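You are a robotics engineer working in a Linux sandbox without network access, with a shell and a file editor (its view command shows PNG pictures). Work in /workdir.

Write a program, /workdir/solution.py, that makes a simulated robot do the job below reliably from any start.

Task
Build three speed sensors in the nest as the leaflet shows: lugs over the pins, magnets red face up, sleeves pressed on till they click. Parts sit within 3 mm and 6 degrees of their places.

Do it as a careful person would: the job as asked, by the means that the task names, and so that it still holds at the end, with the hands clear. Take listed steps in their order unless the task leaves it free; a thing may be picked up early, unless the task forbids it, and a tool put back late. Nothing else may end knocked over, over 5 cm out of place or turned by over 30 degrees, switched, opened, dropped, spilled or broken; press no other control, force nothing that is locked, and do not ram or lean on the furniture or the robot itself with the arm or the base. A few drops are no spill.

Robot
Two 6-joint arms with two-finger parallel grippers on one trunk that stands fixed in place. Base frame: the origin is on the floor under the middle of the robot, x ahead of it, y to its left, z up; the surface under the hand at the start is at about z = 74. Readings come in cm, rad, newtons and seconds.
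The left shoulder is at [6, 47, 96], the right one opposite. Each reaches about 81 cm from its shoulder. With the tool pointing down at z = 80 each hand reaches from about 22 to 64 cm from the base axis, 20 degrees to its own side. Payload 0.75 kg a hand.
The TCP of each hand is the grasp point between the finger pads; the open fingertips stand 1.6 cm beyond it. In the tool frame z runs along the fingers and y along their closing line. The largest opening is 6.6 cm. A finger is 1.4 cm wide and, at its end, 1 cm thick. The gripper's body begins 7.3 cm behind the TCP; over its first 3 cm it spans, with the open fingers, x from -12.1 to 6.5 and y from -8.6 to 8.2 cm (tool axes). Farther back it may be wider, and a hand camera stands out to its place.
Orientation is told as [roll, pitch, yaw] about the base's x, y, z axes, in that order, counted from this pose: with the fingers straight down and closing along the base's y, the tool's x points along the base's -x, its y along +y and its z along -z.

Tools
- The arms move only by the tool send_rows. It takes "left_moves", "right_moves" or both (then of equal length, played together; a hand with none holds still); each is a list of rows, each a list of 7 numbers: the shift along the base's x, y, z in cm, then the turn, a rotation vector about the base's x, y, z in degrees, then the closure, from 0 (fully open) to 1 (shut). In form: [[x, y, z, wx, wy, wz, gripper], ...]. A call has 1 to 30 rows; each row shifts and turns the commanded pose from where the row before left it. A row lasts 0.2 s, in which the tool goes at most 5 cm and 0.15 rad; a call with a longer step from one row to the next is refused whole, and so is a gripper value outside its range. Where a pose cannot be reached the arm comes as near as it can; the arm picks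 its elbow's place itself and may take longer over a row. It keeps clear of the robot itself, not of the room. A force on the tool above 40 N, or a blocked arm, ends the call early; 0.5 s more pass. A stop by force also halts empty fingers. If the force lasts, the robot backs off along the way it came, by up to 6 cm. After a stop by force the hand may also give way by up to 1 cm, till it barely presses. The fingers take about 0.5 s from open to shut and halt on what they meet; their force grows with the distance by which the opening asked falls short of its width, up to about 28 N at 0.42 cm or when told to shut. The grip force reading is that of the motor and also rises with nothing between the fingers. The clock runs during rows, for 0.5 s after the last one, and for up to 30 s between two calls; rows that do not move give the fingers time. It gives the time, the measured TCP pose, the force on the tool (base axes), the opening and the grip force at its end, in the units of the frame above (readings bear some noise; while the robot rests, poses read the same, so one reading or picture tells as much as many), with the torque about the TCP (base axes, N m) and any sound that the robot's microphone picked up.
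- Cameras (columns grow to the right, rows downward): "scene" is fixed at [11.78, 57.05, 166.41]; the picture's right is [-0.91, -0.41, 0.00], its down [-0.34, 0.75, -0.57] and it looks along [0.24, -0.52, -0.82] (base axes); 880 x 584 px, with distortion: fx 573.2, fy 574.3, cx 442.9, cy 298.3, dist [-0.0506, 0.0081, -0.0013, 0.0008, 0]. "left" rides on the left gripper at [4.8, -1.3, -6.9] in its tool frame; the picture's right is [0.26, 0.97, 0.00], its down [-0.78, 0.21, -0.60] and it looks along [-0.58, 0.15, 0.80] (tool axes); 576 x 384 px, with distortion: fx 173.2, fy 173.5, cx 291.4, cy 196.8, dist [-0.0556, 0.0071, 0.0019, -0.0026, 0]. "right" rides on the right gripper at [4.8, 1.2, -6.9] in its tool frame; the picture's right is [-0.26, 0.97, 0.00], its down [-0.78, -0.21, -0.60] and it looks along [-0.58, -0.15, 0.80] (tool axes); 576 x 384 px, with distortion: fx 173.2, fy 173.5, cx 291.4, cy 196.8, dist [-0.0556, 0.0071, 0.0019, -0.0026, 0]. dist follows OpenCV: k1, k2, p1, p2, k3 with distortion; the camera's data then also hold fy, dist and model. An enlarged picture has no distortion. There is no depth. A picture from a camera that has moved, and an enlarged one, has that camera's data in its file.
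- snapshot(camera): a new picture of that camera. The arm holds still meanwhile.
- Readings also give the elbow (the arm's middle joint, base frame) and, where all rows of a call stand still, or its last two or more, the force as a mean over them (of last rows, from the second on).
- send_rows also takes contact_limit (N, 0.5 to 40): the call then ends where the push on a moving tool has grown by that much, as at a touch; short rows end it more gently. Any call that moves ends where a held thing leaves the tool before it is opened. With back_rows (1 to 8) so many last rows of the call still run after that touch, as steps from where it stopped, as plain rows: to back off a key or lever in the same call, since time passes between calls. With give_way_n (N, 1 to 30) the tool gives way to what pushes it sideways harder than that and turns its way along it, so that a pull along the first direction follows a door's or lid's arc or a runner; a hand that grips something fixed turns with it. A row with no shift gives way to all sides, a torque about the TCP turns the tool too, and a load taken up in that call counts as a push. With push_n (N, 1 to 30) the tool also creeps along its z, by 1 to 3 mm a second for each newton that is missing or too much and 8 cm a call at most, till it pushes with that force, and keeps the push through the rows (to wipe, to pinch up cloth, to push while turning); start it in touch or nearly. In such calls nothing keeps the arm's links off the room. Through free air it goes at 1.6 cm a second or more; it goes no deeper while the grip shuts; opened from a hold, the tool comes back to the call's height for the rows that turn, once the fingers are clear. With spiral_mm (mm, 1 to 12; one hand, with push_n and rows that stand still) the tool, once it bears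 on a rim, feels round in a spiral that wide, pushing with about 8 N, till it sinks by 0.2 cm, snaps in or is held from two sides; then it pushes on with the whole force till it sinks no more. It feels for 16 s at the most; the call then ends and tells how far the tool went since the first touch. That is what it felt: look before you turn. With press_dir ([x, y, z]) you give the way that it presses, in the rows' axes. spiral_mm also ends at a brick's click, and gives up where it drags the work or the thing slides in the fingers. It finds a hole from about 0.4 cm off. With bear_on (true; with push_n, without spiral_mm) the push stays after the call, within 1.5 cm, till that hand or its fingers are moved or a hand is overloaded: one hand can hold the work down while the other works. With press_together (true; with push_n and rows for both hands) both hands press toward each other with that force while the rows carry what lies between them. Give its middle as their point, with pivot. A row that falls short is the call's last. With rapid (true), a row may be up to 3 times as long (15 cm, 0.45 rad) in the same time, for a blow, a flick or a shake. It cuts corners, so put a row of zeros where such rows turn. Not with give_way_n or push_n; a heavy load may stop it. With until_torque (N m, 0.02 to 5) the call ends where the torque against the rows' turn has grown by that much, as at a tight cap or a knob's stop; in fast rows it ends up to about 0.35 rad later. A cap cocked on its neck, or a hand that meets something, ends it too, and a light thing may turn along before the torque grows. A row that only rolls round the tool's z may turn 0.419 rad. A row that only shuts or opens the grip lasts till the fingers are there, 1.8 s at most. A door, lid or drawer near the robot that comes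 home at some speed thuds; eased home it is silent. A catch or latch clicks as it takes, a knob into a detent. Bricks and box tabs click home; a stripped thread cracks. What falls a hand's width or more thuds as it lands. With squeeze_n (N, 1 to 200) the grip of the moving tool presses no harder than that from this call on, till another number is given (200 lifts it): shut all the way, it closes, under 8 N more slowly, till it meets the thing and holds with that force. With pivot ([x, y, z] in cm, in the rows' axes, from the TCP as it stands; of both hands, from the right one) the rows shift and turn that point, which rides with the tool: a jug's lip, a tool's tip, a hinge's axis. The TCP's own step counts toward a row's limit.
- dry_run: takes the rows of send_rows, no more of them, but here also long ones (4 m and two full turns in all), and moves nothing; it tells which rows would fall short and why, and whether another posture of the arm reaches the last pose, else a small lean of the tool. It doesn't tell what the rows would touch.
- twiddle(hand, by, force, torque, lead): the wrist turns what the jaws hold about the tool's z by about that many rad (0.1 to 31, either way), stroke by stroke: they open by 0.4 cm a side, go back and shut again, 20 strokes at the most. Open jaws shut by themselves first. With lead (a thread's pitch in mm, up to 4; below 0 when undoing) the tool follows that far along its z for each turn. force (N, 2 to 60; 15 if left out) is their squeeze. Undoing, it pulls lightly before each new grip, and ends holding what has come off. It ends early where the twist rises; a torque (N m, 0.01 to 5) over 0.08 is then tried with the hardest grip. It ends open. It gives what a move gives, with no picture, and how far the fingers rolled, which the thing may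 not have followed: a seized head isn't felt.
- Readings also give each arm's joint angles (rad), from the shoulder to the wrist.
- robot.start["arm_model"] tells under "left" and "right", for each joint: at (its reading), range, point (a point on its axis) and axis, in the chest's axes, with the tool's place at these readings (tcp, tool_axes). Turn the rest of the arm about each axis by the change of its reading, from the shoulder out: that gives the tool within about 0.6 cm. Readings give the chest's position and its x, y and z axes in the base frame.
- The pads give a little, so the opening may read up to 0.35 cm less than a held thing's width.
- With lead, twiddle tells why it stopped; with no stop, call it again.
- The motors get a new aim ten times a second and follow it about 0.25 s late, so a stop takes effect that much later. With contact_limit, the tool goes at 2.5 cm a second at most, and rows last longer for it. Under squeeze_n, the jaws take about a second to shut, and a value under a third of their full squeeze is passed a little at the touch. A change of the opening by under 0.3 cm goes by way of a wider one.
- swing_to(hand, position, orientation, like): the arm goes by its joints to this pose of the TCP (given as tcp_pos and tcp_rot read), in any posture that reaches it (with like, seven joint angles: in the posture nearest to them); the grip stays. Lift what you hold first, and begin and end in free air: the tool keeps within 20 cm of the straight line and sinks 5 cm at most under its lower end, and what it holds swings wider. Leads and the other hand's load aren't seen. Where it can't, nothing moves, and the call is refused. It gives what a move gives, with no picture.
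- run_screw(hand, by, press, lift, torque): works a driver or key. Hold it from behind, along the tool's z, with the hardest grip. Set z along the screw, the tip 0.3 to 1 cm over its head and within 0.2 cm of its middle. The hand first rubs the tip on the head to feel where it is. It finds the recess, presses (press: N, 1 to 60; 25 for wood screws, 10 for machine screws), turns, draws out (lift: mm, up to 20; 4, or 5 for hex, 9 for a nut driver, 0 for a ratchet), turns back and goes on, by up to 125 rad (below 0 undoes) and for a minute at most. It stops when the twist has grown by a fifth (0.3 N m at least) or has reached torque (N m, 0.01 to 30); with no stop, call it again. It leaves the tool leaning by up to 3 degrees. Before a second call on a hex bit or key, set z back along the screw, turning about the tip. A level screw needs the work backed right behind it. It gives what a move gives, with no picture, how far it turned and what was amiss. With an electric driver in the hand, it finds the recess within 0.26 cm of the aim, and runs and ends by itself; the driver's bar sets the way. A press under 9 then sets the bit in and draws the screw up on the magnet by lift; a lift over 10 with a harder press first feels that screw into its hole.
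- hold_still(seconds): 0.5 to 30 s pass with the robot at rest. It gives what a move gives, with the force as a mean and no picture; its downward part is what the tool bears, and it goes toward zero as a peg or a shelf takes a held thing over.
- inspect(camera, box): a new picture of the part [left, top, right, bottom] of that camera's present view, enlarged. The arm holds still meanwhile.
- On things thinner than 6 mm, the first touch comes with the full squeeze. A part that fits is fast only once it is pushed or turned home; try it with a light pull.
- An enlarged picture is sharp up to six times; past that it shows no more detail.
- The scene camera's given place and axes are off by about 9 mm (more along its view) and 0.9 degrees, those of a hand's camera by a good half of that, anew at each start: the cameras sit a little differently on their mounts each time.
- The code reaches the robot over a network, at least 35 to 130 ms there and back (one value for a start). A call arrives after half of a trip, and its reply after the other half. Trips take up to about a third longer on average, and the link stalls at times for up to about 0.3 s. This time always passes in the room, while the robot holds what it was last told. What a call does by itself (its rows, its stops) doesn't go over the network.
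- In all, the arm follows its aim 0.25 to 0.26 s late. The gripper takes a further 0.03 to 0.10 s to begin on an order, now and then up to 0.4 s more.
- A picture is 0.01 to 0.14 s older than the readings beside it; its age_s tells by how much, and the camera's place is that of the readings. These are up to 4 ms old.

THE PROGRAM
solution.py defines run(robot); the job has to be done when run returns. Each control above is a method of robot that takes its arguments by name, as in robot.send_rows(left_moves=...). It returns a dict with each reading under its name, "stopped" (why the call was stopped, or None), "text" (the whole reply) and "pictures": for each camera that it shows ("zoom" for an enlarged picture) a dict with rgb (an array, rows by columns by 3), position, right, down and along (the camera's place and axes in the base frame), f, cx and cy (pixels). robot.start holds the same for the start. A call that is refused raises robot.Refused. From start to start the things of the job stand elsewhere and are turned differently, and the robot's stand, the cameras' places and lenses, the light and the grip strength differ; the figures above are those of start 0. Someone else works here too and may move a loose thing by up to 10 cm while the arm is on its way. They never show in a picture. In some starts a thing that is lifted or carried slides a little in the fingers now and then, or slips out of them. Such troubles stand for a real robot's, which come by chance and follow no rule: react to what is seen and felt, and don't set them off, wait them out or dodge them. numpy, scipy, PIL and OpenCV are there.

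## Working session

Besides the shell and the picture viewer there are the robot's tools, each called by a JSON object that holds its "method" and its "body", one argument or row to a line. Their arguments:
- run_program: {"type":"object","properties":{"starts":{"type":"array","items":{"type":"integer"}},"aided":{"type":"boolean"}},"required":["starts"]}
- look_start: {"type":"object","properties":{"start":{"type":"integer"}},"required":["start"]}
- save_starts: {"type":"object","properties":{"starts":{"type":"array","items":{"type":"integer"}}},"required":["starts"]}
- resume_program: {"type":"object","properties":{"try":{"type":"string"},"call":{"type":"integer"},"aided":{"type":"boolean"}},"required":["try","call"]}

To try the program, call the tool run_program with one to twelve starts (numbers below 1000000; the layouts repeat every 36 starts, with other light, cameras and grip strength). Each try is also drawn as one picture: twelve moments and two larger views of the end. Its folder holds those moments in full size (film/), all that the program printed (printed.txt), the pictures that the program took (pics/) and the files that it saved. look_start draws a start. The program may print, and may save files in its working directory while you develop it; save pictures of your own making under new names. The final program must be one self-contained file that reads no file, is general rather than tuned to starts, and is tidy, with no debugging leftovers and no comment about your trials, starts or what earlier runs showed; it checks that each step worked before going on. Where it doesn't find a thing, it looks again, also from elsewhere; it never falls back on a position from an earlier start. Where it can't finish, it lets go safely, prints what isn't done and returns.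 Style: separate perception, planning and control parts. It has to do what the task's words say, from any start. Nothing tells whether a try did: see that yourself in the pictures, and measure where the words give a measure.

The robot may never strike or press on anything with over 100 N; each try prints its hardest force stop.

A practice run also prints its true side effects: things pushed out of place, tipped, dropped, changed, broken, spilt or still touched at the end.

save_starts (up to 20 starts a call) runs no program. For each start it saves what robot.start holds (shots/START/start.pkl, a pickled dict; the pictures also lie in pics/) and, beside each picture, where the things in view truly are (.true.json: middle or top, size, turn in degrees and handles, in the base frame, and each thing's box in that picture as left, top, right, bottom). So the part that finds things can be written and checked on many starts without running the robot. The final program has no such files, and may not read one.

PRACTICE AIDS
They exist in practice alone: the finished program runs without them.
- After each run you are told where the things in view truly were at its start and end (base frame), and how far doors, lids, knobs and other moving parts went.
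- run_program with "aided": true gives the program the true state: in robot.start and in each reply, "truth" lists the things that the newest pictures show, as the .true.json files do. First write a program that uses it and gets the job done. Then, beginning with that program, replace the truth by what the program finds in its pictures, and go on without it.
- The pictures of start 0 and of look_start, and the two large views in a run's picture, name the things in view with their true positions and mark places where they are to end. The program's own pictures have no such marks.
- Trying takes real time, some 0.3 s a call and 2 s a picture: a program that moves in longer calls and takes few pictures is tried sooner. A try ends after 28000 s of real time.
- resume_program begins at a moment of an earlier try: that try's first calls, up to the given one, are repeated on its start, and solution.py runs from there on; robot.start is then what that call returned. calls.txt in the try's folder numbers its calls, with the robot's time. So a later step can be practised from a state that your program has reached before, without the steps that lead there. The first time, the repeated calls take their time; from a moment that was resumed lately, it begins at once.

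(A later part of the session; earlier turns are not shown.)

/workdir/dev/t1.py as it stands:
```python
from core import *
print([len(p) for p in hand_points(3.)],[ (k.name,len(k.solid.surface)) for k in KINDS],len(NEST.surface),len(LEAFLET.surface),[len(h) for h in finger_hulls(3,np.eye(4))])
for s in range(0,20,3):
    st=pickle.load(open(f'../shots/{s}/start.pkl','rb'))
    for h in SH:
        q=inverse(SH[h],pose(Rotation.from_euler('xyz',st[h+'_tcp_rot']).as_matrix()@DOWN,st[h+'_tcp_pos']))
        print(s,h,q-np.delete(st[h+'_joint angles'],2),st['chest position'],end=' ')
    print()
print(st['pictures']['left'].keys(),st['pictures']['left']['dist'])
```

```bash
cd /workdir && ./lg 037_start191 183 500 | grep "RESULT\|DRAG\|setback\|Setback\|intruder\|attempt\|sleeves\|lined\|lowered" | cut -c1-220 | head -60; cat /tmp/t1.py
```

```text
183 DRAG [31.56 -9.25 77.12] [-2.2 0. 0.]
191 lined: left -0.03 rt [-0.8 0.3] turn [-0.1 0.2 -0.5] Fz 4.3 [-0.5 0.2] [-0.8 0.2] [-0.6 0.5] [0.1 0.4]
194 lowered: left 0.37 rt [0.9 0.5] turn [0.3 -0. -0.5] Fz 7.1 z77.50 z77.28 z77.12
203 RESULT head [1.2, 1.8, 0] [-0.01 -0.11 -0.02] [30.34 -10.02 75.] tilt 106.9 yaw 89 grip 0.3
203 DRAG [31.56 -9.38 77.1] [-2.13 0.57 0.]
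211 lined: left 0.01 rt [-0.4 0.2] turn [-0.1 -0. 0.4] Fz 4.2 [0.3 -1.] [0.4 0.2] [-0.8 0.3] [0.4 0.] [0.4 0.]
214 lowered: left 0.33 rt [2.2 0.3] turn [0.7 -0.6 0.4] Fz 9.2 [-0.4 0.2] z77.21 z77.06
223 RESULT head [2.2, 0, 0] [-0.08 -0.08 0.02] [30.25 -10.1 75.02] tilt 106.6 yaw 89 grip 0.4
223 DRAG [31.49 -9.43 77.13] [-2.13 0.57 0.]
232 lined: left -0.09 rt [-0.2 0.4] turn [0.1 -0.2 0.1] Fz 3.7 [-0.9 -0.6] [-0.4 -0.3] [-1. 0.2] [-0.6 0.6] [-0.1 0.6] [0.8 0.3]
235 lowered: left 0.35 rt [1.5 0.2] turn [0.6 -0.5 0.1] Fz 9.2 z77.44 z77.14 z77.11
244 RESULT head None [-1.57 0.16 -0.04] [28.69 -9.94 74.99] tilt 107.0 yaw 89 grip 0.3
244 DRAG [27.61 -22.45 76.32] [-0.57 2.13 0.]
253 lined: left 0.02 rt [1. -0.6] turn [0.2 -0.1 0.2] Fz 5.5 [-0.2 -0.9] [-1. 0.9] [-0.5 0.7] [-0.1 -0.2] [-1.4 -0.3] [1.1 0.4]
256 lowered: left 0.42 rt [1. -0.3] turn [0.4 -0.4 0.2] Fz 17.6 [1. -0.6] z76.46 z76.36
263 RESULT sleeve [2.2, 0, 0] [0.2 0.01 0.1] [27.74 -22.44 75.18] tilt 90.0 yaw -176 grip 0.1
263 DRAG [27.81 -22.43 76.41] [-1.1 1.91 0.]
271 lined: left -0.00 rt [-0.2 -0.2] turn [0. -0.1 0.4] Fz 5.0 [0. -1.] [-0.5 0.4] [0.4 -0.3] [0.1 -0.1] [-0.4 0.3]
274 lowered: left 0.35 rt [0.2 0.6] turn [0.2 -0.2 0.4] Fz 19.0 z76.81 z76.49 z76.34
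281 RESULT sleeve None [-0.17 1.28 -0.08] [27.57 -21.16 75.11] tilt 90.1 yaw 4 grip 0.1
281 DRAG [29.85 13.44 74.87] [2.2 0. 0.]
290 lined: left -0.01 rt [0.2 0.] turn [0.2 0. 0.1] Fz 4.1 [-0.3 1.1] [0.7 0.2] [-0.6 0.] [-0.1 0.9] [-0.7 -0.2]
293 lowered: left 0.39 rt [-1.1 -0.2] turn [0.4 0.1 0.1] Fz 8.8 z75.25 z74.90 z74.85
300 RESULT magnet [3, -1, 0] [0.5 -0.33 -0.] [30.36 13.12 74.48] tilt 0.0 yaw -0 grip 0.0
300 DRAG [30.36 13.12 74.86] [2.2 0. 0.]
308 lined: left 0.05 rt [0.1 -0.2] turn [-0.1 0.1 -0.1] Fz 5.0 [-1.2 0.6] [-1. -0.5] [-0.7 -0.1] [-1.1 -0.4] [1. -0.4]
311 lowered: left 0.39 rt [0.6 -0.4] turn [-0.4 0.1 -0.1] Fz 13.9 [0.1 -0.2] z75.06 z74.86
318 RESULT magnet [2.2, 0, 0] [0.97 -0.21 0.02] [31.33 12.9 74.51] tilt 0.0 yaw -0 grip 0.0
318 DRAG [31.33 12.9 74.89] [2.13 0.57 0.]
326 lined: left -0.03 rt [-1.1 0.4] turn [0.1 0.2 0.1] Fz 2.3 [-1.5 -0.9] [-1.7 0.9] [0.6 0.1] [-0.1 0.2] [0.9 0.2]
329 lowered: left 0.36 rt [-2.4 0.4] turn [0.3 0.4 0.1] Fz 12.7 z75.25 z74.92 z74.85
336 RESULT magnet None [0.88 -0.06 -0.01] [32.21 12.84 74.5] tilt 0.0 yaw -0 grip 0.0
336 DRAG [29.72 -4.75 75.66] [2.2 0. 0.]
344 lined: left 0.01 rt [0.1 -0.3] turn [-0.2 0.1 0.5] Fz 4.6 [-1.1 -1.4] [-0.2 -0.2] [-0.4 -0.3] [-0.3 -0.3]
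347 lowered: left 0.38 rt [0. -0.4] turn [0. -0.1 0.4] Fz 12.8 [0.1 -0.3] z75.82 z75.64
397 RESULT coil None [6.82 -10.14 -0.12] [36.55 -14.89 74.76] tilt 0.0 yaw 165 grip 0.0
397 DRAG [51.63 7.31 77.05] [2.2 0. 0.]
405 lined: left 0.00 rt [0.4 0.5] turn [0.1 0. -0.2] Fz 4.3 [-1.5 -1.2] [-0.8 1.5] [-0.8 0.1] [-0.4 0.] [0.6 0.3]
408 lowered: left 0.33 rt [0.8 -1.4] turn [-0.1 -0.2 -0.] Fz 5.2 [0.4 0.5] z77.39 z77.16
456 RESULT head None [0.24 -0.26 -0.32] [52.2 5.6 75.04] tilt 107.0 yaw 42 grip 1.9
469 lined: left -0.04 rt [-0.3 -0.2] turn [-0.2 0.2 0.2] Fz 5.5 [-0. 0.1] [-0.4 0.] [-0.3 0.2] [-0.3 0.9] [0.2 0.7]
474 intruder None pic 65 worth 0.11
481 lined: left -0.09 rt [0.2 0.1] turn [-0.1 0. -0.2] Fz 4.3 [-0.8 0.5] [-1.5 -1.1] [-0.6 -0.7] [0.8 -0.2] [0.2 -0.]
483 lowered: left 0.41 rt [0.1 0.1] turn [0. 0.1 -0.2] Fz 15.5 [0.2 0.1] z74.56
485 attempt True []
486 attempt True []
486 attempt True []
486 sleeves [array([55. , -35.08, 75.63]), array([27.57, -21.16, 75.11])]
WO=way_out
def _test(job):
    b=job.bench
    def near(k,x,y): return min(b.parts(k),key=lambda t:norm(t.middle[:2]-[x,y]))
    def one(part,way=None):
        b.loose.remove(part);ter=b.terrain();m=part.middle
        G['way_out']=WO if way is None else (lambda t,p:(WO(t,p)[0],np.array(way,float)))
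        try: job.drag(part,ter)
        except Setback as e: say('setback',e)
        job.scout.identify(m if way is None else m+0.7*np.array(way));job.scout.search_near(m)
        new=min(b.parts(part.kind),key=lambda t:norm(t.middle-m))
        say('RESULT',part.kind.name,way,new.middle-m,short(new.T,new.solid),'grip',round(grip_cost(job.arms,b.terrain(new),new),1))
        return new
    h=one(near(HEAD,30,-10),[1.2,1.8,0]);h=one(h,[2.2,0,0]);h=one(h)
    s=one(near(SLEEVE,27,-22),[2.2,0,0]);s=one(s)
    m=one(near(MAGNET,30,13.5),[3,-1,0]);m=one(m,[2.2,0,0]);m=one(m)
    c=one(near(COIL,30,-4.7))
    h=one(near(HEAD,52,6))
    # a rest on top of an unknown sleeve
    s=near(SLEEVE,50,-3);b.loose.remove(s);r=near(RING,56,-2)
    c=near(COIL,36,-15);j=job.detour(c,0);arm,held=job.pick(c,0,j)
    b.spots0=b.spots;b.spots=lambda t:[(np.r_[s.middle[:2]+[0.8,0.5],TABLE],0)] if not b.doubts else b.spots0(t)
    for _ in range(3): say('attempt',job.attempt(lambda:None),b.doubts)
    while b.doubts: job.advance()
    say('sleeves',[t.middle for t in b.parts(SLEEVE)])
    raise GiveUp('test done')
Job.build=_test
```

```bash
cd /workdir && wc -l src/* && cat mk.py && cat src/i_job.py
```

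```text
   114 src/a_geom.py
    94 src/b_kin.py
   114 src/c_solid.py
   188 src/d_models.py
   241 src/e_vision.py
   329 src/f_perception.py
   352 src/g_planning.py
   235 src/h_control.py
   619 src/i_job.py
  2286 total
#!/usr/bin/env python3
"""mk.py final | dev [try call] [extra.py]"""
import glob,sys
s=''.join(open(f).read() for f in sorted(glob.glob('/workdir/src/*.py')))
a=sys.argv[1:]
if a[0]!='final':
    extra=[x for x in a[1:] if x.endswith('.py')];a=[x for x in a if x not in extra]
    s+=f'\nRESUME={(a[1],int(a[2])) if len(a)>2 else None}\n'+open('/workdir/dev/hooks.py').read()+''.join(open(x).read() for x in extra)
compile(s,'solution.py','exec');open('/workdir/solution.py','w').write(s)


# ======================================================================================
# THE JOB
# ======================================================================================

class GiveUp(Exception):
    """The job cannot go on."""


class Bench:
    """What is known of the things on the table."""

    def __init__(self):
        self.nest, self.leaflet, self.boards, self.loose = None, None, [], []
        self.built, self.table = [[] for _ in POCKETS], None
        self.failed_grasps, self.used_spots = [], []
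        self.doubts = []        # places that were thought to be free, but seem not to be

    def station(self, index):
        return self.nest.T @ pose(None, POCKETS[index] * EY)

    def stack(self, index, kinds):
        return [Thing(kind.solid, self.station(index) @ pose(None, kind.seat * UP), kind) for kind in kinds]

    def plates(self):
        return [thing for thing in (self.nest, *self.boards) if thing]

    def solids(self, *without):
        """All but the plates, leaving out some loose parts or the stacks of some stations."""
        stacks = [self.stack(index, kinds) for index, kinds in enumerate(self.built) if index not in without]
        things = itertools.chain([self.leaflet], self.loose, *stacks)
        return [thing for thing in things if thing not in (None, *without)]

    def terrain(self, *without):
        return Terrain(self.plates() + self.solids(*without))

    def outlook(self, *without):
        """The terrain as it would be with the sensors built."""
        sensors = [thing for index in range(len(POCKETS)) for thing in self.stack(index, (HEAD, SLEEVE))]
        return Terrain(self.plates() + self.solids(*without) + sensors)

    def waiting(self, kind):
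        """The stations that lack a kind of part."""
        return [index for index, kinds in enumerate(self.built) if kind not in kinds]

    def next_kind(self):
        return next((kind for kind in KINDS if self.waiting(kind)), None)

    def parts(self, kind):
        return [thing for thing in self.loose if thing.kind is kind]

    def lacking(self):
        return [kind for kind in KINDS if len(self.parts(kind)) < len(self.waiting(kind))]

    def add(self, part):
        self.loose = [thing for thing in self.loose if norm(thing.middle - part.middle) > 1.2] + [part]

    def spots(self, terrain):
        """Free places on the table between the arms, each with a cost for lack of room and for earlier use."""
        x, y = grid(np.arange(22, 58, 1.0), np.arange(-36, 36.5, 1.0))
        places = np.c_[x, y, np.full(len(x), TABLE)]
        free = cv2.distanceTransform((terrain.layers[0] < TABLE + 0.1).astype(np.uint8), cv2.DIST_L2, 5)
        inland = cv2.distanceTransform(self.table, cv2.DIST_L2, 5)[Mosaic.cells(places)] * Mosaic.CELL
        room = np.min([free[terrain.cells(places)] * terrain.CELL, inland,
                       *(np.linalg.norm(places - doubt, axis=1) - 3 for doubt in self.doubts)], 0)
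        merit, spots = np.minimum(room, 5) - 0.03 * np.abs(y) - 0.02 * x - 99 * (room < 2.6), []
        while len(spots) < 12 and merit.max() > -9:
            best = merit.argmax()
            uses = sum(norm((used - places[best])[:2]) < 3 for used in self.used_spots)
            spots.append((places[best], 0.5 * max(4.5 - room[best], 0) + 0.7 * uses))
            merit[np.linalg.norm(places - places[best], axis=1) < 6] = -99
        return spots

    def recheck(self, view, without):
        """Brings the neighbours of what a view is aimed at into line with that view."""
        for thing in self.plates() + self.loose:
            if thing is not without and thing.solid.distance(apply(inv(thing.T), view.target)) < 5:
                fit = track([view], thing, 0.25 if thing is self.nest else 0.6, (0.4, 0.4, 0.02, 0.002, 0.002, 0.02))
                if fit.merit > 0.4 and fit.count > 25:
                    thing.T = fit.T


class Scout:
    """Moves the hands about in free air, and finds things with their cameras."""

    def __init__(self, robot):
        self.arms = [Arm(robot, side) for side in SHOULDERS]
        self.bench, self.active = Bench(), None

    def park(self, arm):
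        home = pose(tool_axes(0.0), [31, arm.shoulder[1], 102])
        arm.travel(route(arm, self.bench.terrain(), home))
        self.active = None

    def bring(self, arm, tool, terrain=None):
        """Takes a hand to a pose above the parts, the other hand being out of the way."""
        if self.active not in (None, arm):
            self.park(self.active)
        self.active = arm
        arm.travel(route(arm, terrain or self.bench.terrain(), tool))

    def look(self, point, distance, slant, half, others=(), terrain=None):
        """A view of a point, by whichever hand is better placed; None if neither can see it."""
        terrain, options = terrain or self.bench.terrain(), []
        for arm in self.arms:
            tool, cost = best_viewpoint(arm, terrain, point, distance, slant, others)
            options.append((cost + 0.03 * norm(point - arm.shoulder) + 0.5 * (arm is not self.active), arm, tool))
        _, arm, tool = min(options, key=lambda option: option[0])
        if tool is None:
            return None
        self.bring(arm, tool, terrain)
        arm.open(FULL_OPENING)
        return arm.view(point, half)

    def check_cameras(self):
        for arm in self.arms:
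            self.park(arm)
        for arm in self.arms:
            for attempt in range(6):
                if attempt:
                    arm.glide(shifted(arm.tool, [2, -0.04 * arm.shoulder[1], -2]))
                arm.open(FULL_OPENING - 0.8 * (attempt % 3))
                picture = arm.enlarge(FINGERTIP - 0.5 * UP, 4.1)
                mount = fit_mount(picture, arm.width, arm.mount)
                if mount is not None:
                    arm.mount, arm.gains = mount, white_balance(picture["rgb"])
                    break
            else:
                raise GiveUp(f"the {arm.side} camera does not make out its own fingers")
            arm.open(FULL_OPENING)

    def find_nest(self):
        views = []
        for x, y in [(44, 0), (44, -10), (44, 10), (52, 0), (36, 0), (44, -20), (44, 20)] * 2:
            point = np.array([x, y, NEST_TOP])
            views.append(self.look(point, 32, 0.3, 15, views[-3:]))
            T = views[-1] and fit_nest(views[-1], pose(None, point), 11)
            if T is not None:
                self.bench.nest = Thing(NEST, levelled(T, NEST_TOP))
                return
        raise GiveUp("the nest is nowhere to be seen")

    def calibrate(self):
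        """Learns both arms' errors from many views of the nest."""
        sightings, nest = {side: [] for side in SHOULDERS}, self.bench.nest
        for arm in sorted(self.arms, key=lambda arm: arm is not self.active):
            seen, tried = sightings[arm.side], [arm.q]
            while len(seen) < 12 and len(tried) <= 30:
                terrain, point = self.bench.terrain(), apply(nest.T, [-0.8, 0, 0])
                self.bring(arm, novel_viewpoint(arm, terrain, point, tried), terrain)
                view = arm.view(point, 11)
                tried.append(arm.q)
                T = fit_nest(view, nest.T, 6 if len(seen) < 6 else 2.5)
                if T is not None:
                    seen.append((arm.q, arm.mount @ inv(view.T) @ T))
                    if len(seen) in (1, 3, 6, 12) or len(tried) > 20:
                        nest.T, calibrations = fit_calibrations(sightings)
                        for each in self.arms:
                            each.calibration = calibrations.get(each.side, each.calibration)
            if len(seen) < 6:
                raise GiveUp(f"the {arm.side} camera does not make out the nest")

    def overview(self, points, slant):
        terrain = self.bench.terrain()
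        views = (self.look(np.array([x, y, TABLE]), 30, slant, 13, terrain=terrain) for x, y in points)
        return [view for view in views if view]

    def survey(self, shift=0.0, slant=0.0):
        """Looks over the whole table for the fixtures and the parts."""
        bench, side = self.bench, self.active.shoulder[1] / 47 if self.active else 1
        rows = [(x, side * y + shift) for k, y in enumerate((46, 28, 10, -8, -26, -44))
                for x in (31, 47, 63)[::(-1) ** k]]
        views, spent = self.overview(rows, slant), []
        for y in (0, 18, -18, 9, -9, None):
            T = fit_leaflet([view for view in views if view.target[0] > 55 and abs(view.target[1]) < 36])
            if T is not None:
                bench.leaflet = Thing(LEAFLET, T)
            if bench.leaflet or y is None:
                break
            views += self.overview([(66, y)], 0.7)
        for _ in range(8):
            mosaic = Mosaic(views)
            bench.table = mosaic.table(bench.nest)
            share, place = mosaic.peak(mosaic.mean(mosaic.unseen() * (self.region() > 0), 2), spent, 8)
            if share < 0.5:
                break
            spent.append(place)
            views += self.overview([place[:2]], slant)
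        found = mosaic.boards([thing for thing in (bench.nest, bench.leaflet) if thing], bench.table)
        bench.boards = found + [old for old in bench.boards if all(old.solid is not new.solid for new in found)]
        self.examine(mosaic, 40)

    def region(self):
        """For each cell of the table, how easily a hand reaches it, from 0 to 1."""
        places = Mosaic.places()
        reach = np.min([np.linalg.norm((places - shoulder)[..., :2], axis=-1) for shoulder in SHOULDERS.values()], 0)
        region = cv2.erode(self.bench.table, disc(2)) * (reach < 72) * ramp(reach, 78, 60)
        if self.bench.leaflet:
            local = apply(inv(self.bench.leaflet.T), places)
            region *= (local[..., 0] < 0) | (np.abs(local[..., 1]) > 22)
        return region.astype(np.float32)

    def examine(self, mosaic, tries):
        """Takes a close look at what a mosaic hints at, clear and near hints first, till no part is lacking."""
        bench, region, spent = self.bench, self.region(), []
        while bench.lacking() and len(spent) < tries:
            hints = mosaic.hints(bench.plates(), bench.solids(), region > 0)
            if SLEEVE in bench.lacking():
                hints = np.maximum(hints, mosaic.sleeve_hints(bench.solids()))
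            hints *= region
            away = np.linalg.norm(Mosaic.places() - (self.active or self.arms[0]).tool[:3, 3], axis=-1)
            summits = (hints > 0.2) & (hints == cv2.dilate(hints, disc(4)))
            worth, place = mosaic.peak(summits * np.minimum(hints, 0.9) / (1 + away / 300), spent, 2.2)
            if worth == 0:
                break
            spent.append(place)
            self.identify(place)

    def identify(self, place):
        bench, views, terrain = self.bench, [], self.bench.terrain()
        floors = Terrain(bench.plates()).floors(place)
        point, kinds = np.r_[place[:2], floors[0] + 1], [kind for kind in KINDS if bench.waiting(kind)]
        for count in (2, 3):
            while len(views) < count:
                views.append(self.look(point, 19, 0.45, 4.6, views, terrain))
                if views[-1] is None:
                    return
            fit, kind = identify(views, point, floors, kinds)
            if fit.merit > 0.6 or fit.merit < 0.25:
                break
            point = apply(fit.T, kind.solid.middle)
        if kind and credible(kind, fit):
            part = Thing(kind.solid, righted(kind, fit.T), kind)
            if -1.8 < terrain.gap(part) < 0.8:
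                bench.add(part)

    def search_near(self, place):
        """Looks for lacking parts round the place where one was last seen."""
        if self.bench.lacking():
            x, y = place[:2]
            self.examine(Mosaic(self.overview([(x - 4, y - 6), (x + 4, y + 6)], 0.2)), 6)

    def search(self, kind):
        """Looks over the whole table from other viewpoints, as long as a kind of part is lacking."""
        for shift, slant in ((-6, 0.35), (3, 0.0), (-3, 0.6)):
            if kind in self.bench.lacking():
                self.survey(shift, slant)

    def gauge(self, index):
        """The pose of the top part of a station, and how far that is above its seat; None if it is not there."""
        bench, views = self.bench, []
        station, stack = bench.station(index), bench.built[index]
        for slant in (0.65, 0.5, 0.8):
            views.append(self.look(apply(station, [-0.5, 0, 2.4]), 17, slant, 4.2, views))
            if views[-1] is None:
                break
            head = fit_station(views[-1], station, stack)
            fit = fit_top(views[-1], head.T, stack) if stack[1:] else head
            if head.merit > 0.3 and fit.merit > 0.42:
                return fit.T, fit.T[2, 3] - (head.T if stack[1:] else station)[2, 3] - stack[-1].seat
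        return None


class Job:
    """Builds the sensors, one kind of part after the other."""
    SEATED = 0.2        # how far above its seat a part may seem to be

    def __init__(self, robot):
        self.scout, self.setbacks = Scout(robot), (Setback, robot.Refused)
        self.arms, self.bench = self.scout.arms, self.scout.bench
        self.unchecked, self.snapped, self.last_seen, self.carried = set(), set(), None, None

    def prepare(self):
        for step in (self.scout.check_cameras, self.scout.find_nest, self.scout.calibrate, self.scout.survey):
            if not any(self.attempt(step) for _ in range(3)):
                raise GiveUp("the arms cannot move freely")

    def build(self):
        steps = 0
        while self.unchecked or self.bench.next_kind():
            steps += 1
            if steps > 90:
                raise GiveUp("there have been too many setbacks")
            self.attempt(self.advance)

    def check(self):
        """Looks at all sensors once more, and mends what is amiss."""
        self.unchecked.update(range(len(POCKETS)))
        self.build()

    def finish(self):
        if self.scout.active and not any(self.attempt(self.scout.park, self.scout.active) for _ in range(5)):
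            print("The hand could not be taken clear of the work.")
        for index, stack in enumerate(self.bench.built):
            lacking = [kind.name for kind in KINDS if kind not in stack]
< truncated lines 316-339 >
... not arm.opening:
                arm.open(arm.width + GRIP_ROOM)
            arm.rise()

    def advance(self):
        """Looks at a station that has been worked on or at a place in doubt, or else takes the next part on."""
        if self.unchecked:
            index = min(self.unchecked)
            self.review(index)
            return self.unchecked.remove(index)
        if self.bench.doubts:
            return self.scout.identify(self.bench.doubts.pop())
        kind, place, self.last_seen = self.bench.next_kind(), self.last_seen, None
        if place is not None:
            self.scout.search_near(place)
        self.scout.search(kind)
        if not self.bench.parts(kind):
            raise GiveUp(f"a {kind.name} is nowhere to be seen")
        early = self.hemmed_in() if kind is HEAD else None
        self.move(*(self.clearance(early) if early else self.choose(kind)))

    def review(self, index):
        """Presses home a station's top part if it stands proud, and strikes off what is not in its place."""
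        stack, presses = self.bench.built[index], 0
        while stack:
            T, lift = self.scout.gauge(index) or (None, np.inf)
            if lift < self.SEATED and (stack[-1] is not SLEEVE or index in self.snapped or presses):
                return
            if presses < 2 and lift < stack[-1].mouth - stack[-1].seat - 0.4:
                presses += 1
                self.press(index, lift, T[:3, 2])
                continue
            kind, self.last_seen = stack.pop(), self.bench.station(index)[:3, 3]
            print(f"Sensor {index + 1}: the {kind.name} is not in its place.")
            if T is not None:
                return self.bench.add(Thing(kind.solid, T, kind))

    def choose(self, kind):
        """The next part, its station and its journey."""
        bench = self.bench
        parts, stations = bench.parts(kind), bench.waiting(kind)
        journeys = {index: self.journey(kind, index, bench.terrain(index)) for index in stations}
        costs = {}
        for part in parts:
            terrain = bench.terrain(part)
            for index in stations:
                costs[part, index] = min(journeys[index].best_grasp(terrain, terrain.settled(part)).cost, 12)
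        count = min(len(parts), len(stations))
        pairings = [list(zip(some, places)) for some in itertools.combinations(parts, count)
                    for places in itertools.permutations(stations, count)]
        part, index = min(min(pairings, key=lambda pairs: sum(map(costs.get, pairs))), key=costs.get)
        if costs[part, index] < 5:
            return part, index, journeys[index]
        journey = self.detour(part, index)
        obstacle = self.obstacle(part, journey)
        return self.clearance(obstacle) if obstacle else (part, index, journey)

    def journey(self, kind, index, terrain, stopovers=()):
        stops = [*seats(kind, self.bench.station(index), terrain), *stopovers]
        return Journey(self.arms, kind, stops, self.bench.failed_grasps)

    def detour(self, part, index):
        """A part's journey with the choice of rests on the table."""
        bench, outlook = self.bench, self.bench.outlook(part)
        journey = self.journey(part.kind, index, bench.terrain(part, index), rests(part, bench.spots(outlook), outlook))
        return journey if part.kind is bench.next_kind() else journey.postponed()

    def clearance(self, part):
        """The part, a station and a journey for getting that part out of its present place."""
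        index = min(self.bench.waiting(part.kind), key=lambda k: norm(self.bench.station(k)[:3, 3] - part.middle))
        return part, index, self.detour(part, index)

    def hemmed_in(self):
        """A part that is much easier to grip now than it will be when its turn comes, if there is one."""
        bench = self.bench
        for part in bench.loose:
            if part.kind is not HEAD and norm(part.middle - bench.nest.T[:3, 3]) < 24:
                gone = [other for other in bench.loose if KINDS.index(other.kind) < KINDS.index(part.kind)]
                later = grip_cost(self.arms, bench.outlook(part, *gone), part)
                if later > 6 and grip_cost(self.arms, bench.terrain(part), part) < later - 2:
                    return part
        return None

    def obstacle(self, part, journey):
        """A loose part that can be gripped and keeps the fingers from the given one, if there is one."""
        bench = self.bench

        def cost(*without):
            terrain = bench.terrain(part, *without)
            return journey.best_grasp(terrain, terrain.settled(part)).cost

        if np.isinf(cost()):
            for other in sorted(bench.loose, key=lambda other: norm(other.middle - part.middle))[1:5]:
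                if bench.waiting(other.kind) and np.isfinite(cost(other)) \
                        and np.isfinite(grip_cost(self.arms, bench.terrain(other), other)):
                    return other
        return None

    def move(self, part, index, journey):
        """Takes a part one step on: into its seat, or to a rest from which that can be reached."""
        try:
            arm, held = self.pick(part, index, journey)
            for aside in (0, 0, 1, 2, 3):
                opening = arm.grip + GRIP_ROOM
                stop = journey.best_stop(arm, held, opening) or self.detour(part, index).best_stop(arm, held, opening)
                T, is_seat = stop or (part.T, False)
                if not is_seat:
                    return self.put_down(arm, part.kind, held, T)
                on_station = inv(self.bench.station(index)) @ T
                on_station[:2, 3] = 0.08 * bool(aside) * direction(aside * 120 * DEG)[:2]
                if self.insert(arm, part.kind, held, on_station, index):
                    return
                held = self.carried[2]
            self.unchecked.add(index)
            raise Setback(f"the {part.kind.name} does not go in")
        except Lost:
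            self.last_seen = self.scout.active.tool[:3, 3]
            near = norm((self.last_seen - self.bench.station(index)[:3, 3])[:2]) < 3.5
            if near and part.kind is self.bench.next_kind() and index in self.bench.waiting(part.kind):
                self.enter(part.kind, index)
            raise

    def enter(self, kind, index):
        """Notes that a part may now be in its seat."""
        self.bench.built[index].append(kind)
        self.unchecked.add(index)

    def confirm(self, part, views):
        fit = track(views, part, 1.0, (0.5, 0.5, 0.15, 0.03, 0.03, 0.2))
        if fit.merit < 0.33 or refine(views[-1:], part.solid, fit.T, (6, 3, 2), (0.1, 0.01)).merit < 0.2:
            self.bench.loose.remove(part)
            raise Setback(f"a {part.kind.name} is not where it was seen")
        part.T = righted(part.kind, fit.T)

    def pick(self, part, index, journey):
        """Grips and lifts a part; gives the arm and the part's pose in the tool's frame."""
        bench, self.last_seen = self.bench, part.middle
        terrain = bench.terrain(part)
        grasp = journey.best_grasp(terrain, terrain.settled(part))
        if grasp.cost > 40:
            bench.loose.remove(part)
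            self.drag(part, terrain)
            raise Setback(f"there was no grip on a {part.kind.name}")
        arm = grasp.arm
        self.scout.bring(arm, peek(arm, terrain, part.T @ grasp.tool, part))
        views = [arm.view(part.middle, 4.5)]
        self.confirm(part, views)
        bench.recheck(views[0], part)
        terrain = bench.terrain(part)
        grasp = journey.best_grasp(terrain, terrain.settled(part), grasp)
        if not np.isfinite(grasp.cost):
            raise Setback("there is no room for the fingers")
        arm.open(grasp.diameter + GRIP_ROOM)
        bench.failed_grasps.append(part.T @ grasp.tool)     # till it has proved good
        self.scout.bring(arm, hover_over(arm, part.T @ grasp.tool))
        arm.glide(shifted(part.T @ grasp.tool, 3.4 * UP))
        self.confirm(part, views + [arm.view(part.middle, part.solid.radius + 0.8)])
        T = terrain.settled(part)
        bench.loose.remove(part)
        if arm.line_up(T @ grasp.tool, 0.15) > 0.35:
            raise Setback(f"the fingers do not get to the {part.kind.name}")
        arm.close()
        if not -0.5 < arm.width - grasp.diameter < 0.45:
            arm.open(max(arm.width + 0.6, grasp.diameter + GRIP_ROOM))
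            raise Setback(f"the fingers did not close on the {part.kind.name}")
        bench.failed_grasps.pop()
        self.carry(arm, part, index, inv(arm.tool) @ T)
        if part.kind.round and part.middle[2] > NEST_TOP + 1.3:
            arm.pull_free()
        arm.rise()
        return arm, self.in_hand(arm)

    def carry(self, arm, part, index, held):
        self.carried = part, index, held
        arm.grip, arm.load = arm.width, apply(held, part.solid.creases[::5, :3])

    def in_hand(self, arm):
        """Where the carried part now sits in the tool's frame, as the hand's camera sees it."""
        part, index, held = self.carried
        margin = 0.4 if abs(arm.width - arm.grip) < 0.4 else 2.5
        view = arm.view(apply(arm.tool @ held, part.solid.middle), part.solid.radius + margin, of_load=True)
        fit = fit_held(view, part.kind, view.T @ inv(arm.mount), held, arm.width)
        if fit:
            self.carry(arm, part, index, arm.mount @ inv(view.T) @ fit.T)
        return self.carried[2]

    def let_go(self, arm):
        arm.bear(0)
        arm.open(arm.width + GRIP_ROOM)
        self.last_seen = None

    def put_down(self, arm, kind, held, T):
        """Sets the carried part down at a rest, unless that looks or feels taken and there are others to try."""
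        bench, terrain, rest = self.bench, self.bench.terrain(), Thing(kind.solid, T)
        self.scout.bring(arm, peek(arm, terrain, T @ inv(held), rest), terrain)
        doubt = intruder(arm.view(np.r_[rest.middle[:2], TABLE + 1], 6.5), bench.plates() + bench.solids(), bench.table)
        if doubt is None or len(bench.doubts) > 2:
            held = self.in_hand(arm)
            tool = T @ inv(held)
            with contextlib.suppress(Blocked):
                arm.line_up(shifted(tool, 0.35 * UP), 0.5)
            if arm.lower(shifted(tool, -0.4 * UP), clear=0.6, patience=0.4) < 1.1 or len(bench.doubts) > 2:
                bench.add(Thing(kind.solid, arm.tool @ held, kind))
                bench.used_spots.append(rest.middle)
                return self.let_go(arm)
        bench.doubts.append(rest.middle if doubt is None else doubt)
        raise Setback(f"the place for setting down the {kind.name} is not free")

    def find_station(self, arm, index, tool):
        """Takes a hand over a station, turned as in `tool`, and finds the pose of the station's
        pocket or, once that is in, of its head."""
        bench = self.bench
        station, stack, terrain = bench.station(index), bench.built[index], bench.terrain()
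        self.scout.bring(arm, peek(arm, terrain, tool, Thing(HEAD.solid, station)), terrain)
        view = arm.view(apply(station, [-0.8, 0, 1.2 if stack else 0]), 3.6 if stack else 5.0)
        if stack:
            fit = fit_station(view, station, stack)
        else:
            fit = track([view], bench.nest, 0.8, (0.5, 0.5, 0.15, 0.004, 0.004, 0.02))
        if fit.merit < 0.3:
            self.unchecked.add(index)
            raise Setback(f"sensor {index + 1} does not look as it should")
        return fit.T if stack else fit.T @ pose(None, POCKETS[index] * EY)

    def insert(self, arm, kind, planned, on_station, index):
        """Lowers the carried part into its seat and lets go; tells whether it went in."""
        seat, mouth = self.bench.station(index) @ on_station, kind.mouth - kind.seat
        station = self.find_station(arm, index, seat @ inv(planned))
        held = self.in_hand(arm)
        if angle(held[:3, 2], planned[:3, 2]) > 4 * DEG:
            return False
        tool = station @ on_station @ inv(held)
        front = apply(held, kind.solid.middle[2] * UP) - kind.solid.half[2] * tool[2, :3]
        if arm.line_up(shifted(tool, (mouth + 0.25) * UP), 0.12, front) > 0.25:
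            return False
        arm.snapped = False
        arm.ease_in(tool, mouth, front, lambda: angle(self.in_hand(arm)[:3, 2], held[:3, 2]) < 5 * DEG)
        now = self.in_hand(arm) if arm.offset(tool, front)[2] > self.SEATED else held
        *aside, lift = apply(arm.tool @ now - tool @ held, kind.solid.middle)
        cocked = lift > 0.3 and angle(now[:3, 2], held[:3, 2]) > 8 * DEG
        astray = cocked or norm(aside) > 0.4 or lift > mouth - 0.5
        if astray and not arm.snapped and abs(arm.width - arm.grip) < 0.4:
            if kind.round and lift < mouth - 0.2:
                arm.pull_free()
            arm.rise()
            return False
        self.enter(kind, index)
        if kind is SLEEVE:
            self.snap(arm, index, 8)
        self.let_go(arm)
        return True

    def snap(self, arm, index, force):
        arm.push_till_snap(force)
        if arm.snapped:
            self.snapped.add(index)

    def reach_for(self, terrain, points, opening, axis=UP):
        """Takes fingertips over the first of some points; gives the arm and the tool pose that touches it."""
        plan = best_press(self.arms, terrain, points, opening, axis)
        if plan is None:
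            raise Setback("there is no room for the fingers")
        arm, tool = plan
        self.scout.bring(arm, hover_over(arm, tool))
        arm.open(opening)
        return plan

    def drag(self, part, terrain):
        """Draws a part out of a corner, with the fingertips resting on its top."""
        top, way = way_out(terrain, part)
        arm, tool = self.reach_for(terrain, (top, top + way), 0.3)
        if arm.line_up(shifted(tool, 0.4 * UP), 0.2) < 0.35:
            arm.lower(shifted(tool, -0.4 * UP), clear=0.8, patience=0.3)
            arm.glide(shifted(tool, -0.4 * UP), shifted(tool, way - 0.4 * UP))
        arm.rise()

    def press(self, index, lift, axis):
        """Pushes the top part of a station home with the fingertips."""
        bench = self.bench
        kind, station = bench.built[index][-1], bench.station(index)
        height, opening = kind.face
        arm, tool = self.reach_for(bench.terrain(index), [apply(station, (kind.seat + height) * UP)], opening, axis)
        tool = self.find_station(arm, index, tool) @ inv(station) @ tool
        arm.line_up(shifted(tool, (lift + 0.5) * UP), 0.15)
        arm.snapped = False
        arm.ease_in(tool, lift + 0.2, FINGERTIP)
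        if kind is SLEEVE:
            self.snap(arm, index, 24)
        arm.rise()


def run(robot):
    job = Job(robot)
    try:
        job.prepare()
        job.build()
        job.check()
    except Exception as reason:     # whatever it is, the hands are still emptied and taken clear
        print("Not finished:", reason)
    job.finish()
```

```bash
cd /workdir && ./lg 037_start191 344 400 "" 200 | head -50; echo ......; ./lg 037_start191 456 490 "" 200 | head -40; sed -n 310,345p src/i_job.py
```

```text
344 lined: left 0.01 rt [0.1 -0.3] turn [-0.2 0.1 0.5] Fz 4.6 [-1.1 -1.4] [-0.2 -0.2] [-0.4 -0.3] [-0.3 -0.3]
347 lowered: left 0.38 rt [0. -0.4] turn [0. -0.1 0.4] Fz 12.8 [0.1 -0.3] z75.82 z75.64
354 #11 identify coil e0.56 c0.58 n390 [31.28 -4.89 74.94] tilt 88.3 yaw 168
356 #12 identify coil e0.58 c0.54 n586 [31.28 -4.93 74.96] tilt 91.3 yaw 170
364 #13 identify coil e0.58 c0.51 n388 [31.29 -4.89 74.93] tilt 88.1 yaw 176
366 #14 identify coil e0.59 c0.46 n586 [31.3 -4.92 74.96] tilt 88.7 yaw 170
370 #15 identify sleeve e0.30 c1.00 n400 [45.02 -11.39 75.2] tilt 87.8 yaw -90
372 #16 identify sleeve e0.25 c1.00 n433 [45.33 -8.77 75.69] tilt 22.2 yaw 150
376 #17 identify sleeve e0.29 c1.00 n392 [34.62 1.26 75.07] tilt 89.1 yaw -180
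379 #18 identify sleeve e0.32 c1.00 n575 [34.68 1.54 74.92] tilt 89.3 yaw 180
384 #19 identify sleeve e0.28 c1.00 n393 [26.47 -18.67 75.24] tilt 91.0 yaw 180
386 #20 identify sleeve e0.83 c1.00 n368 [27.59 -21.17 75.12] tilt 89.9 yaw -175
390 #21 identify sleeve e0.20 c1.00 n395 [28.57 -23.43 74.78] tilt 97.9 yaw 119
395 #22 identify magnet e0.63 c0.47 n313 [36.12 9.87 74.89] tilt 106.0 yaw -8
397 #23 identify sleeve e0.21 c1.00 n525 [37.67 7.94 75.39] tilt 90.8 yaw 180
397 RESULT coil None [6.82 -10.14 -0.12] [36.55 -14.89 74.76] tilt 0.0 yaw 165 grip 0.0
397 DRAG [51.63 7.31 77.05] [2.2 0. 0.]
......
456 #34 identify head e0.81 c0.88 n470 [52.22 5.63 75.06] tilt 106.9 yaw 42
456 RESULT head None [0.24 -0.26 -0.32] [52.2 5.6 75.04] tilt 107.0 yaw 42 grip 1.9
456 grasp right cost 4.0 d 1.64 lean -0 az 45 q [0.81 0.63 1.68 -0. 0.82 0.02]
459 #35 confirm coil e0.75 c0.55 n212 moved [-0.04 0.04 0.07] [0.13 0.14 -0.]
459 grasp right cost 4.0 d 1.64 lean -0 az 45 q [0.81 0.63 1.68 -0. 0.82 0.03]
463 #38 confirm coil e0.69 c0.64 n426 moved [0.02 0.01 -0.02] [0.14 0.24 0.01]
469 lined: left -0.04 rt [-0.3 -0.2] turn [-0.2 0.2 0.2] Fz 5.5 [-0. 0.1] [-0.4 0.] [-0.3 0.2] [-0.3 0.9] [0.2 0.7]
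470 closed 1.51 21.8
472 #39 held coil e0.75 c0.84 n142 moved [-0.03 -0.07 0.04] [0.58 -0.05 0.]
472 stop None
474 intruder None pic 65 worth 0.11
475 #40 held coil e0.75 c0.85 n142 moved [0. 0. -0.] [0.08 0.04 0.]
481 lined: left -0.09 rt [0.2 0.1] turn [-0.1 0. -0.2] Fz 4.3 [-0.8 0.5] [-1.5 -1.1] [-0.6 -0.7] [0.8 -0.2] [0.2 -0.]
483 lowered: left 0.41 rt [0.1 0.1] turn [0. 0.1 -0.2] Fz 15.5 [0.2 0.1] z74.56
485 attempt True []
486 attempt True []
486 attempt True []
486 sleeves [array([55. , -35.08, 75.63]), array([27.57, -21.16, 75.11])]
486 >> Not finished: test done
486 Traceback (most recent call last):
487 >> Sensor 1 lacks its head, ring, magnet, coil, sleeve.
487 >> Sensor 2 lacks its head, ring, magnet, coil, sleeve.
487 >> Sensor 3 lacks its head, ring, magnet, coil, sleeve.
487 END cpu 353
        return True

    def clear_hand(self):
        arm = self.scout.active
        if arm and arm.grip is not None:
            part, index, held = self.carried
            arm.rise()
            stop = self.detour(part, index).postponed().best_stop(arm, held, arm.grip + GRIP_ROOM)
            self.put_down(arm, part.kind, held, stop[0] if stop else part.T)
        elif arm:
            if not arm.opening:
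                arm.open(arm.width + GRIP_ROOM)
            arm.rise()

    def advance(self):
        """Looks at a station that has been worked on or at a place in doubt, or else takes the next part on."""
        if self.unchecked:
            index = min(self.unchecked)
            self.review(index)
            return self.unchecked.remove(index)
        if self.bench.doubts:
            return self.scout.identify(self.bench.doubts.pop())
        kind, place, self.last_seen = self.bench.next_kind(), self.last_seen, None
        if place is not None:
            self.scout.search_near(place)
        self.scout.search(kind)
        if not self.bench.parts(kind):
            raise GiveUp(f"a {kind.name} is nowhere to be seen")
        early = self.hemmed_in() if kind is HEAD else None
        self.move(*(self.clearance(early) if early else self.choose(kind)))

    def review(self, index):
        """Presses home a station's top part if it stands proud, and strikes off what is not in its place."""
        stack, presses = self.bench.built[index], 0
        while stack:
            T, lift = self.scout.gauge(index) or (None, np.inf)
```

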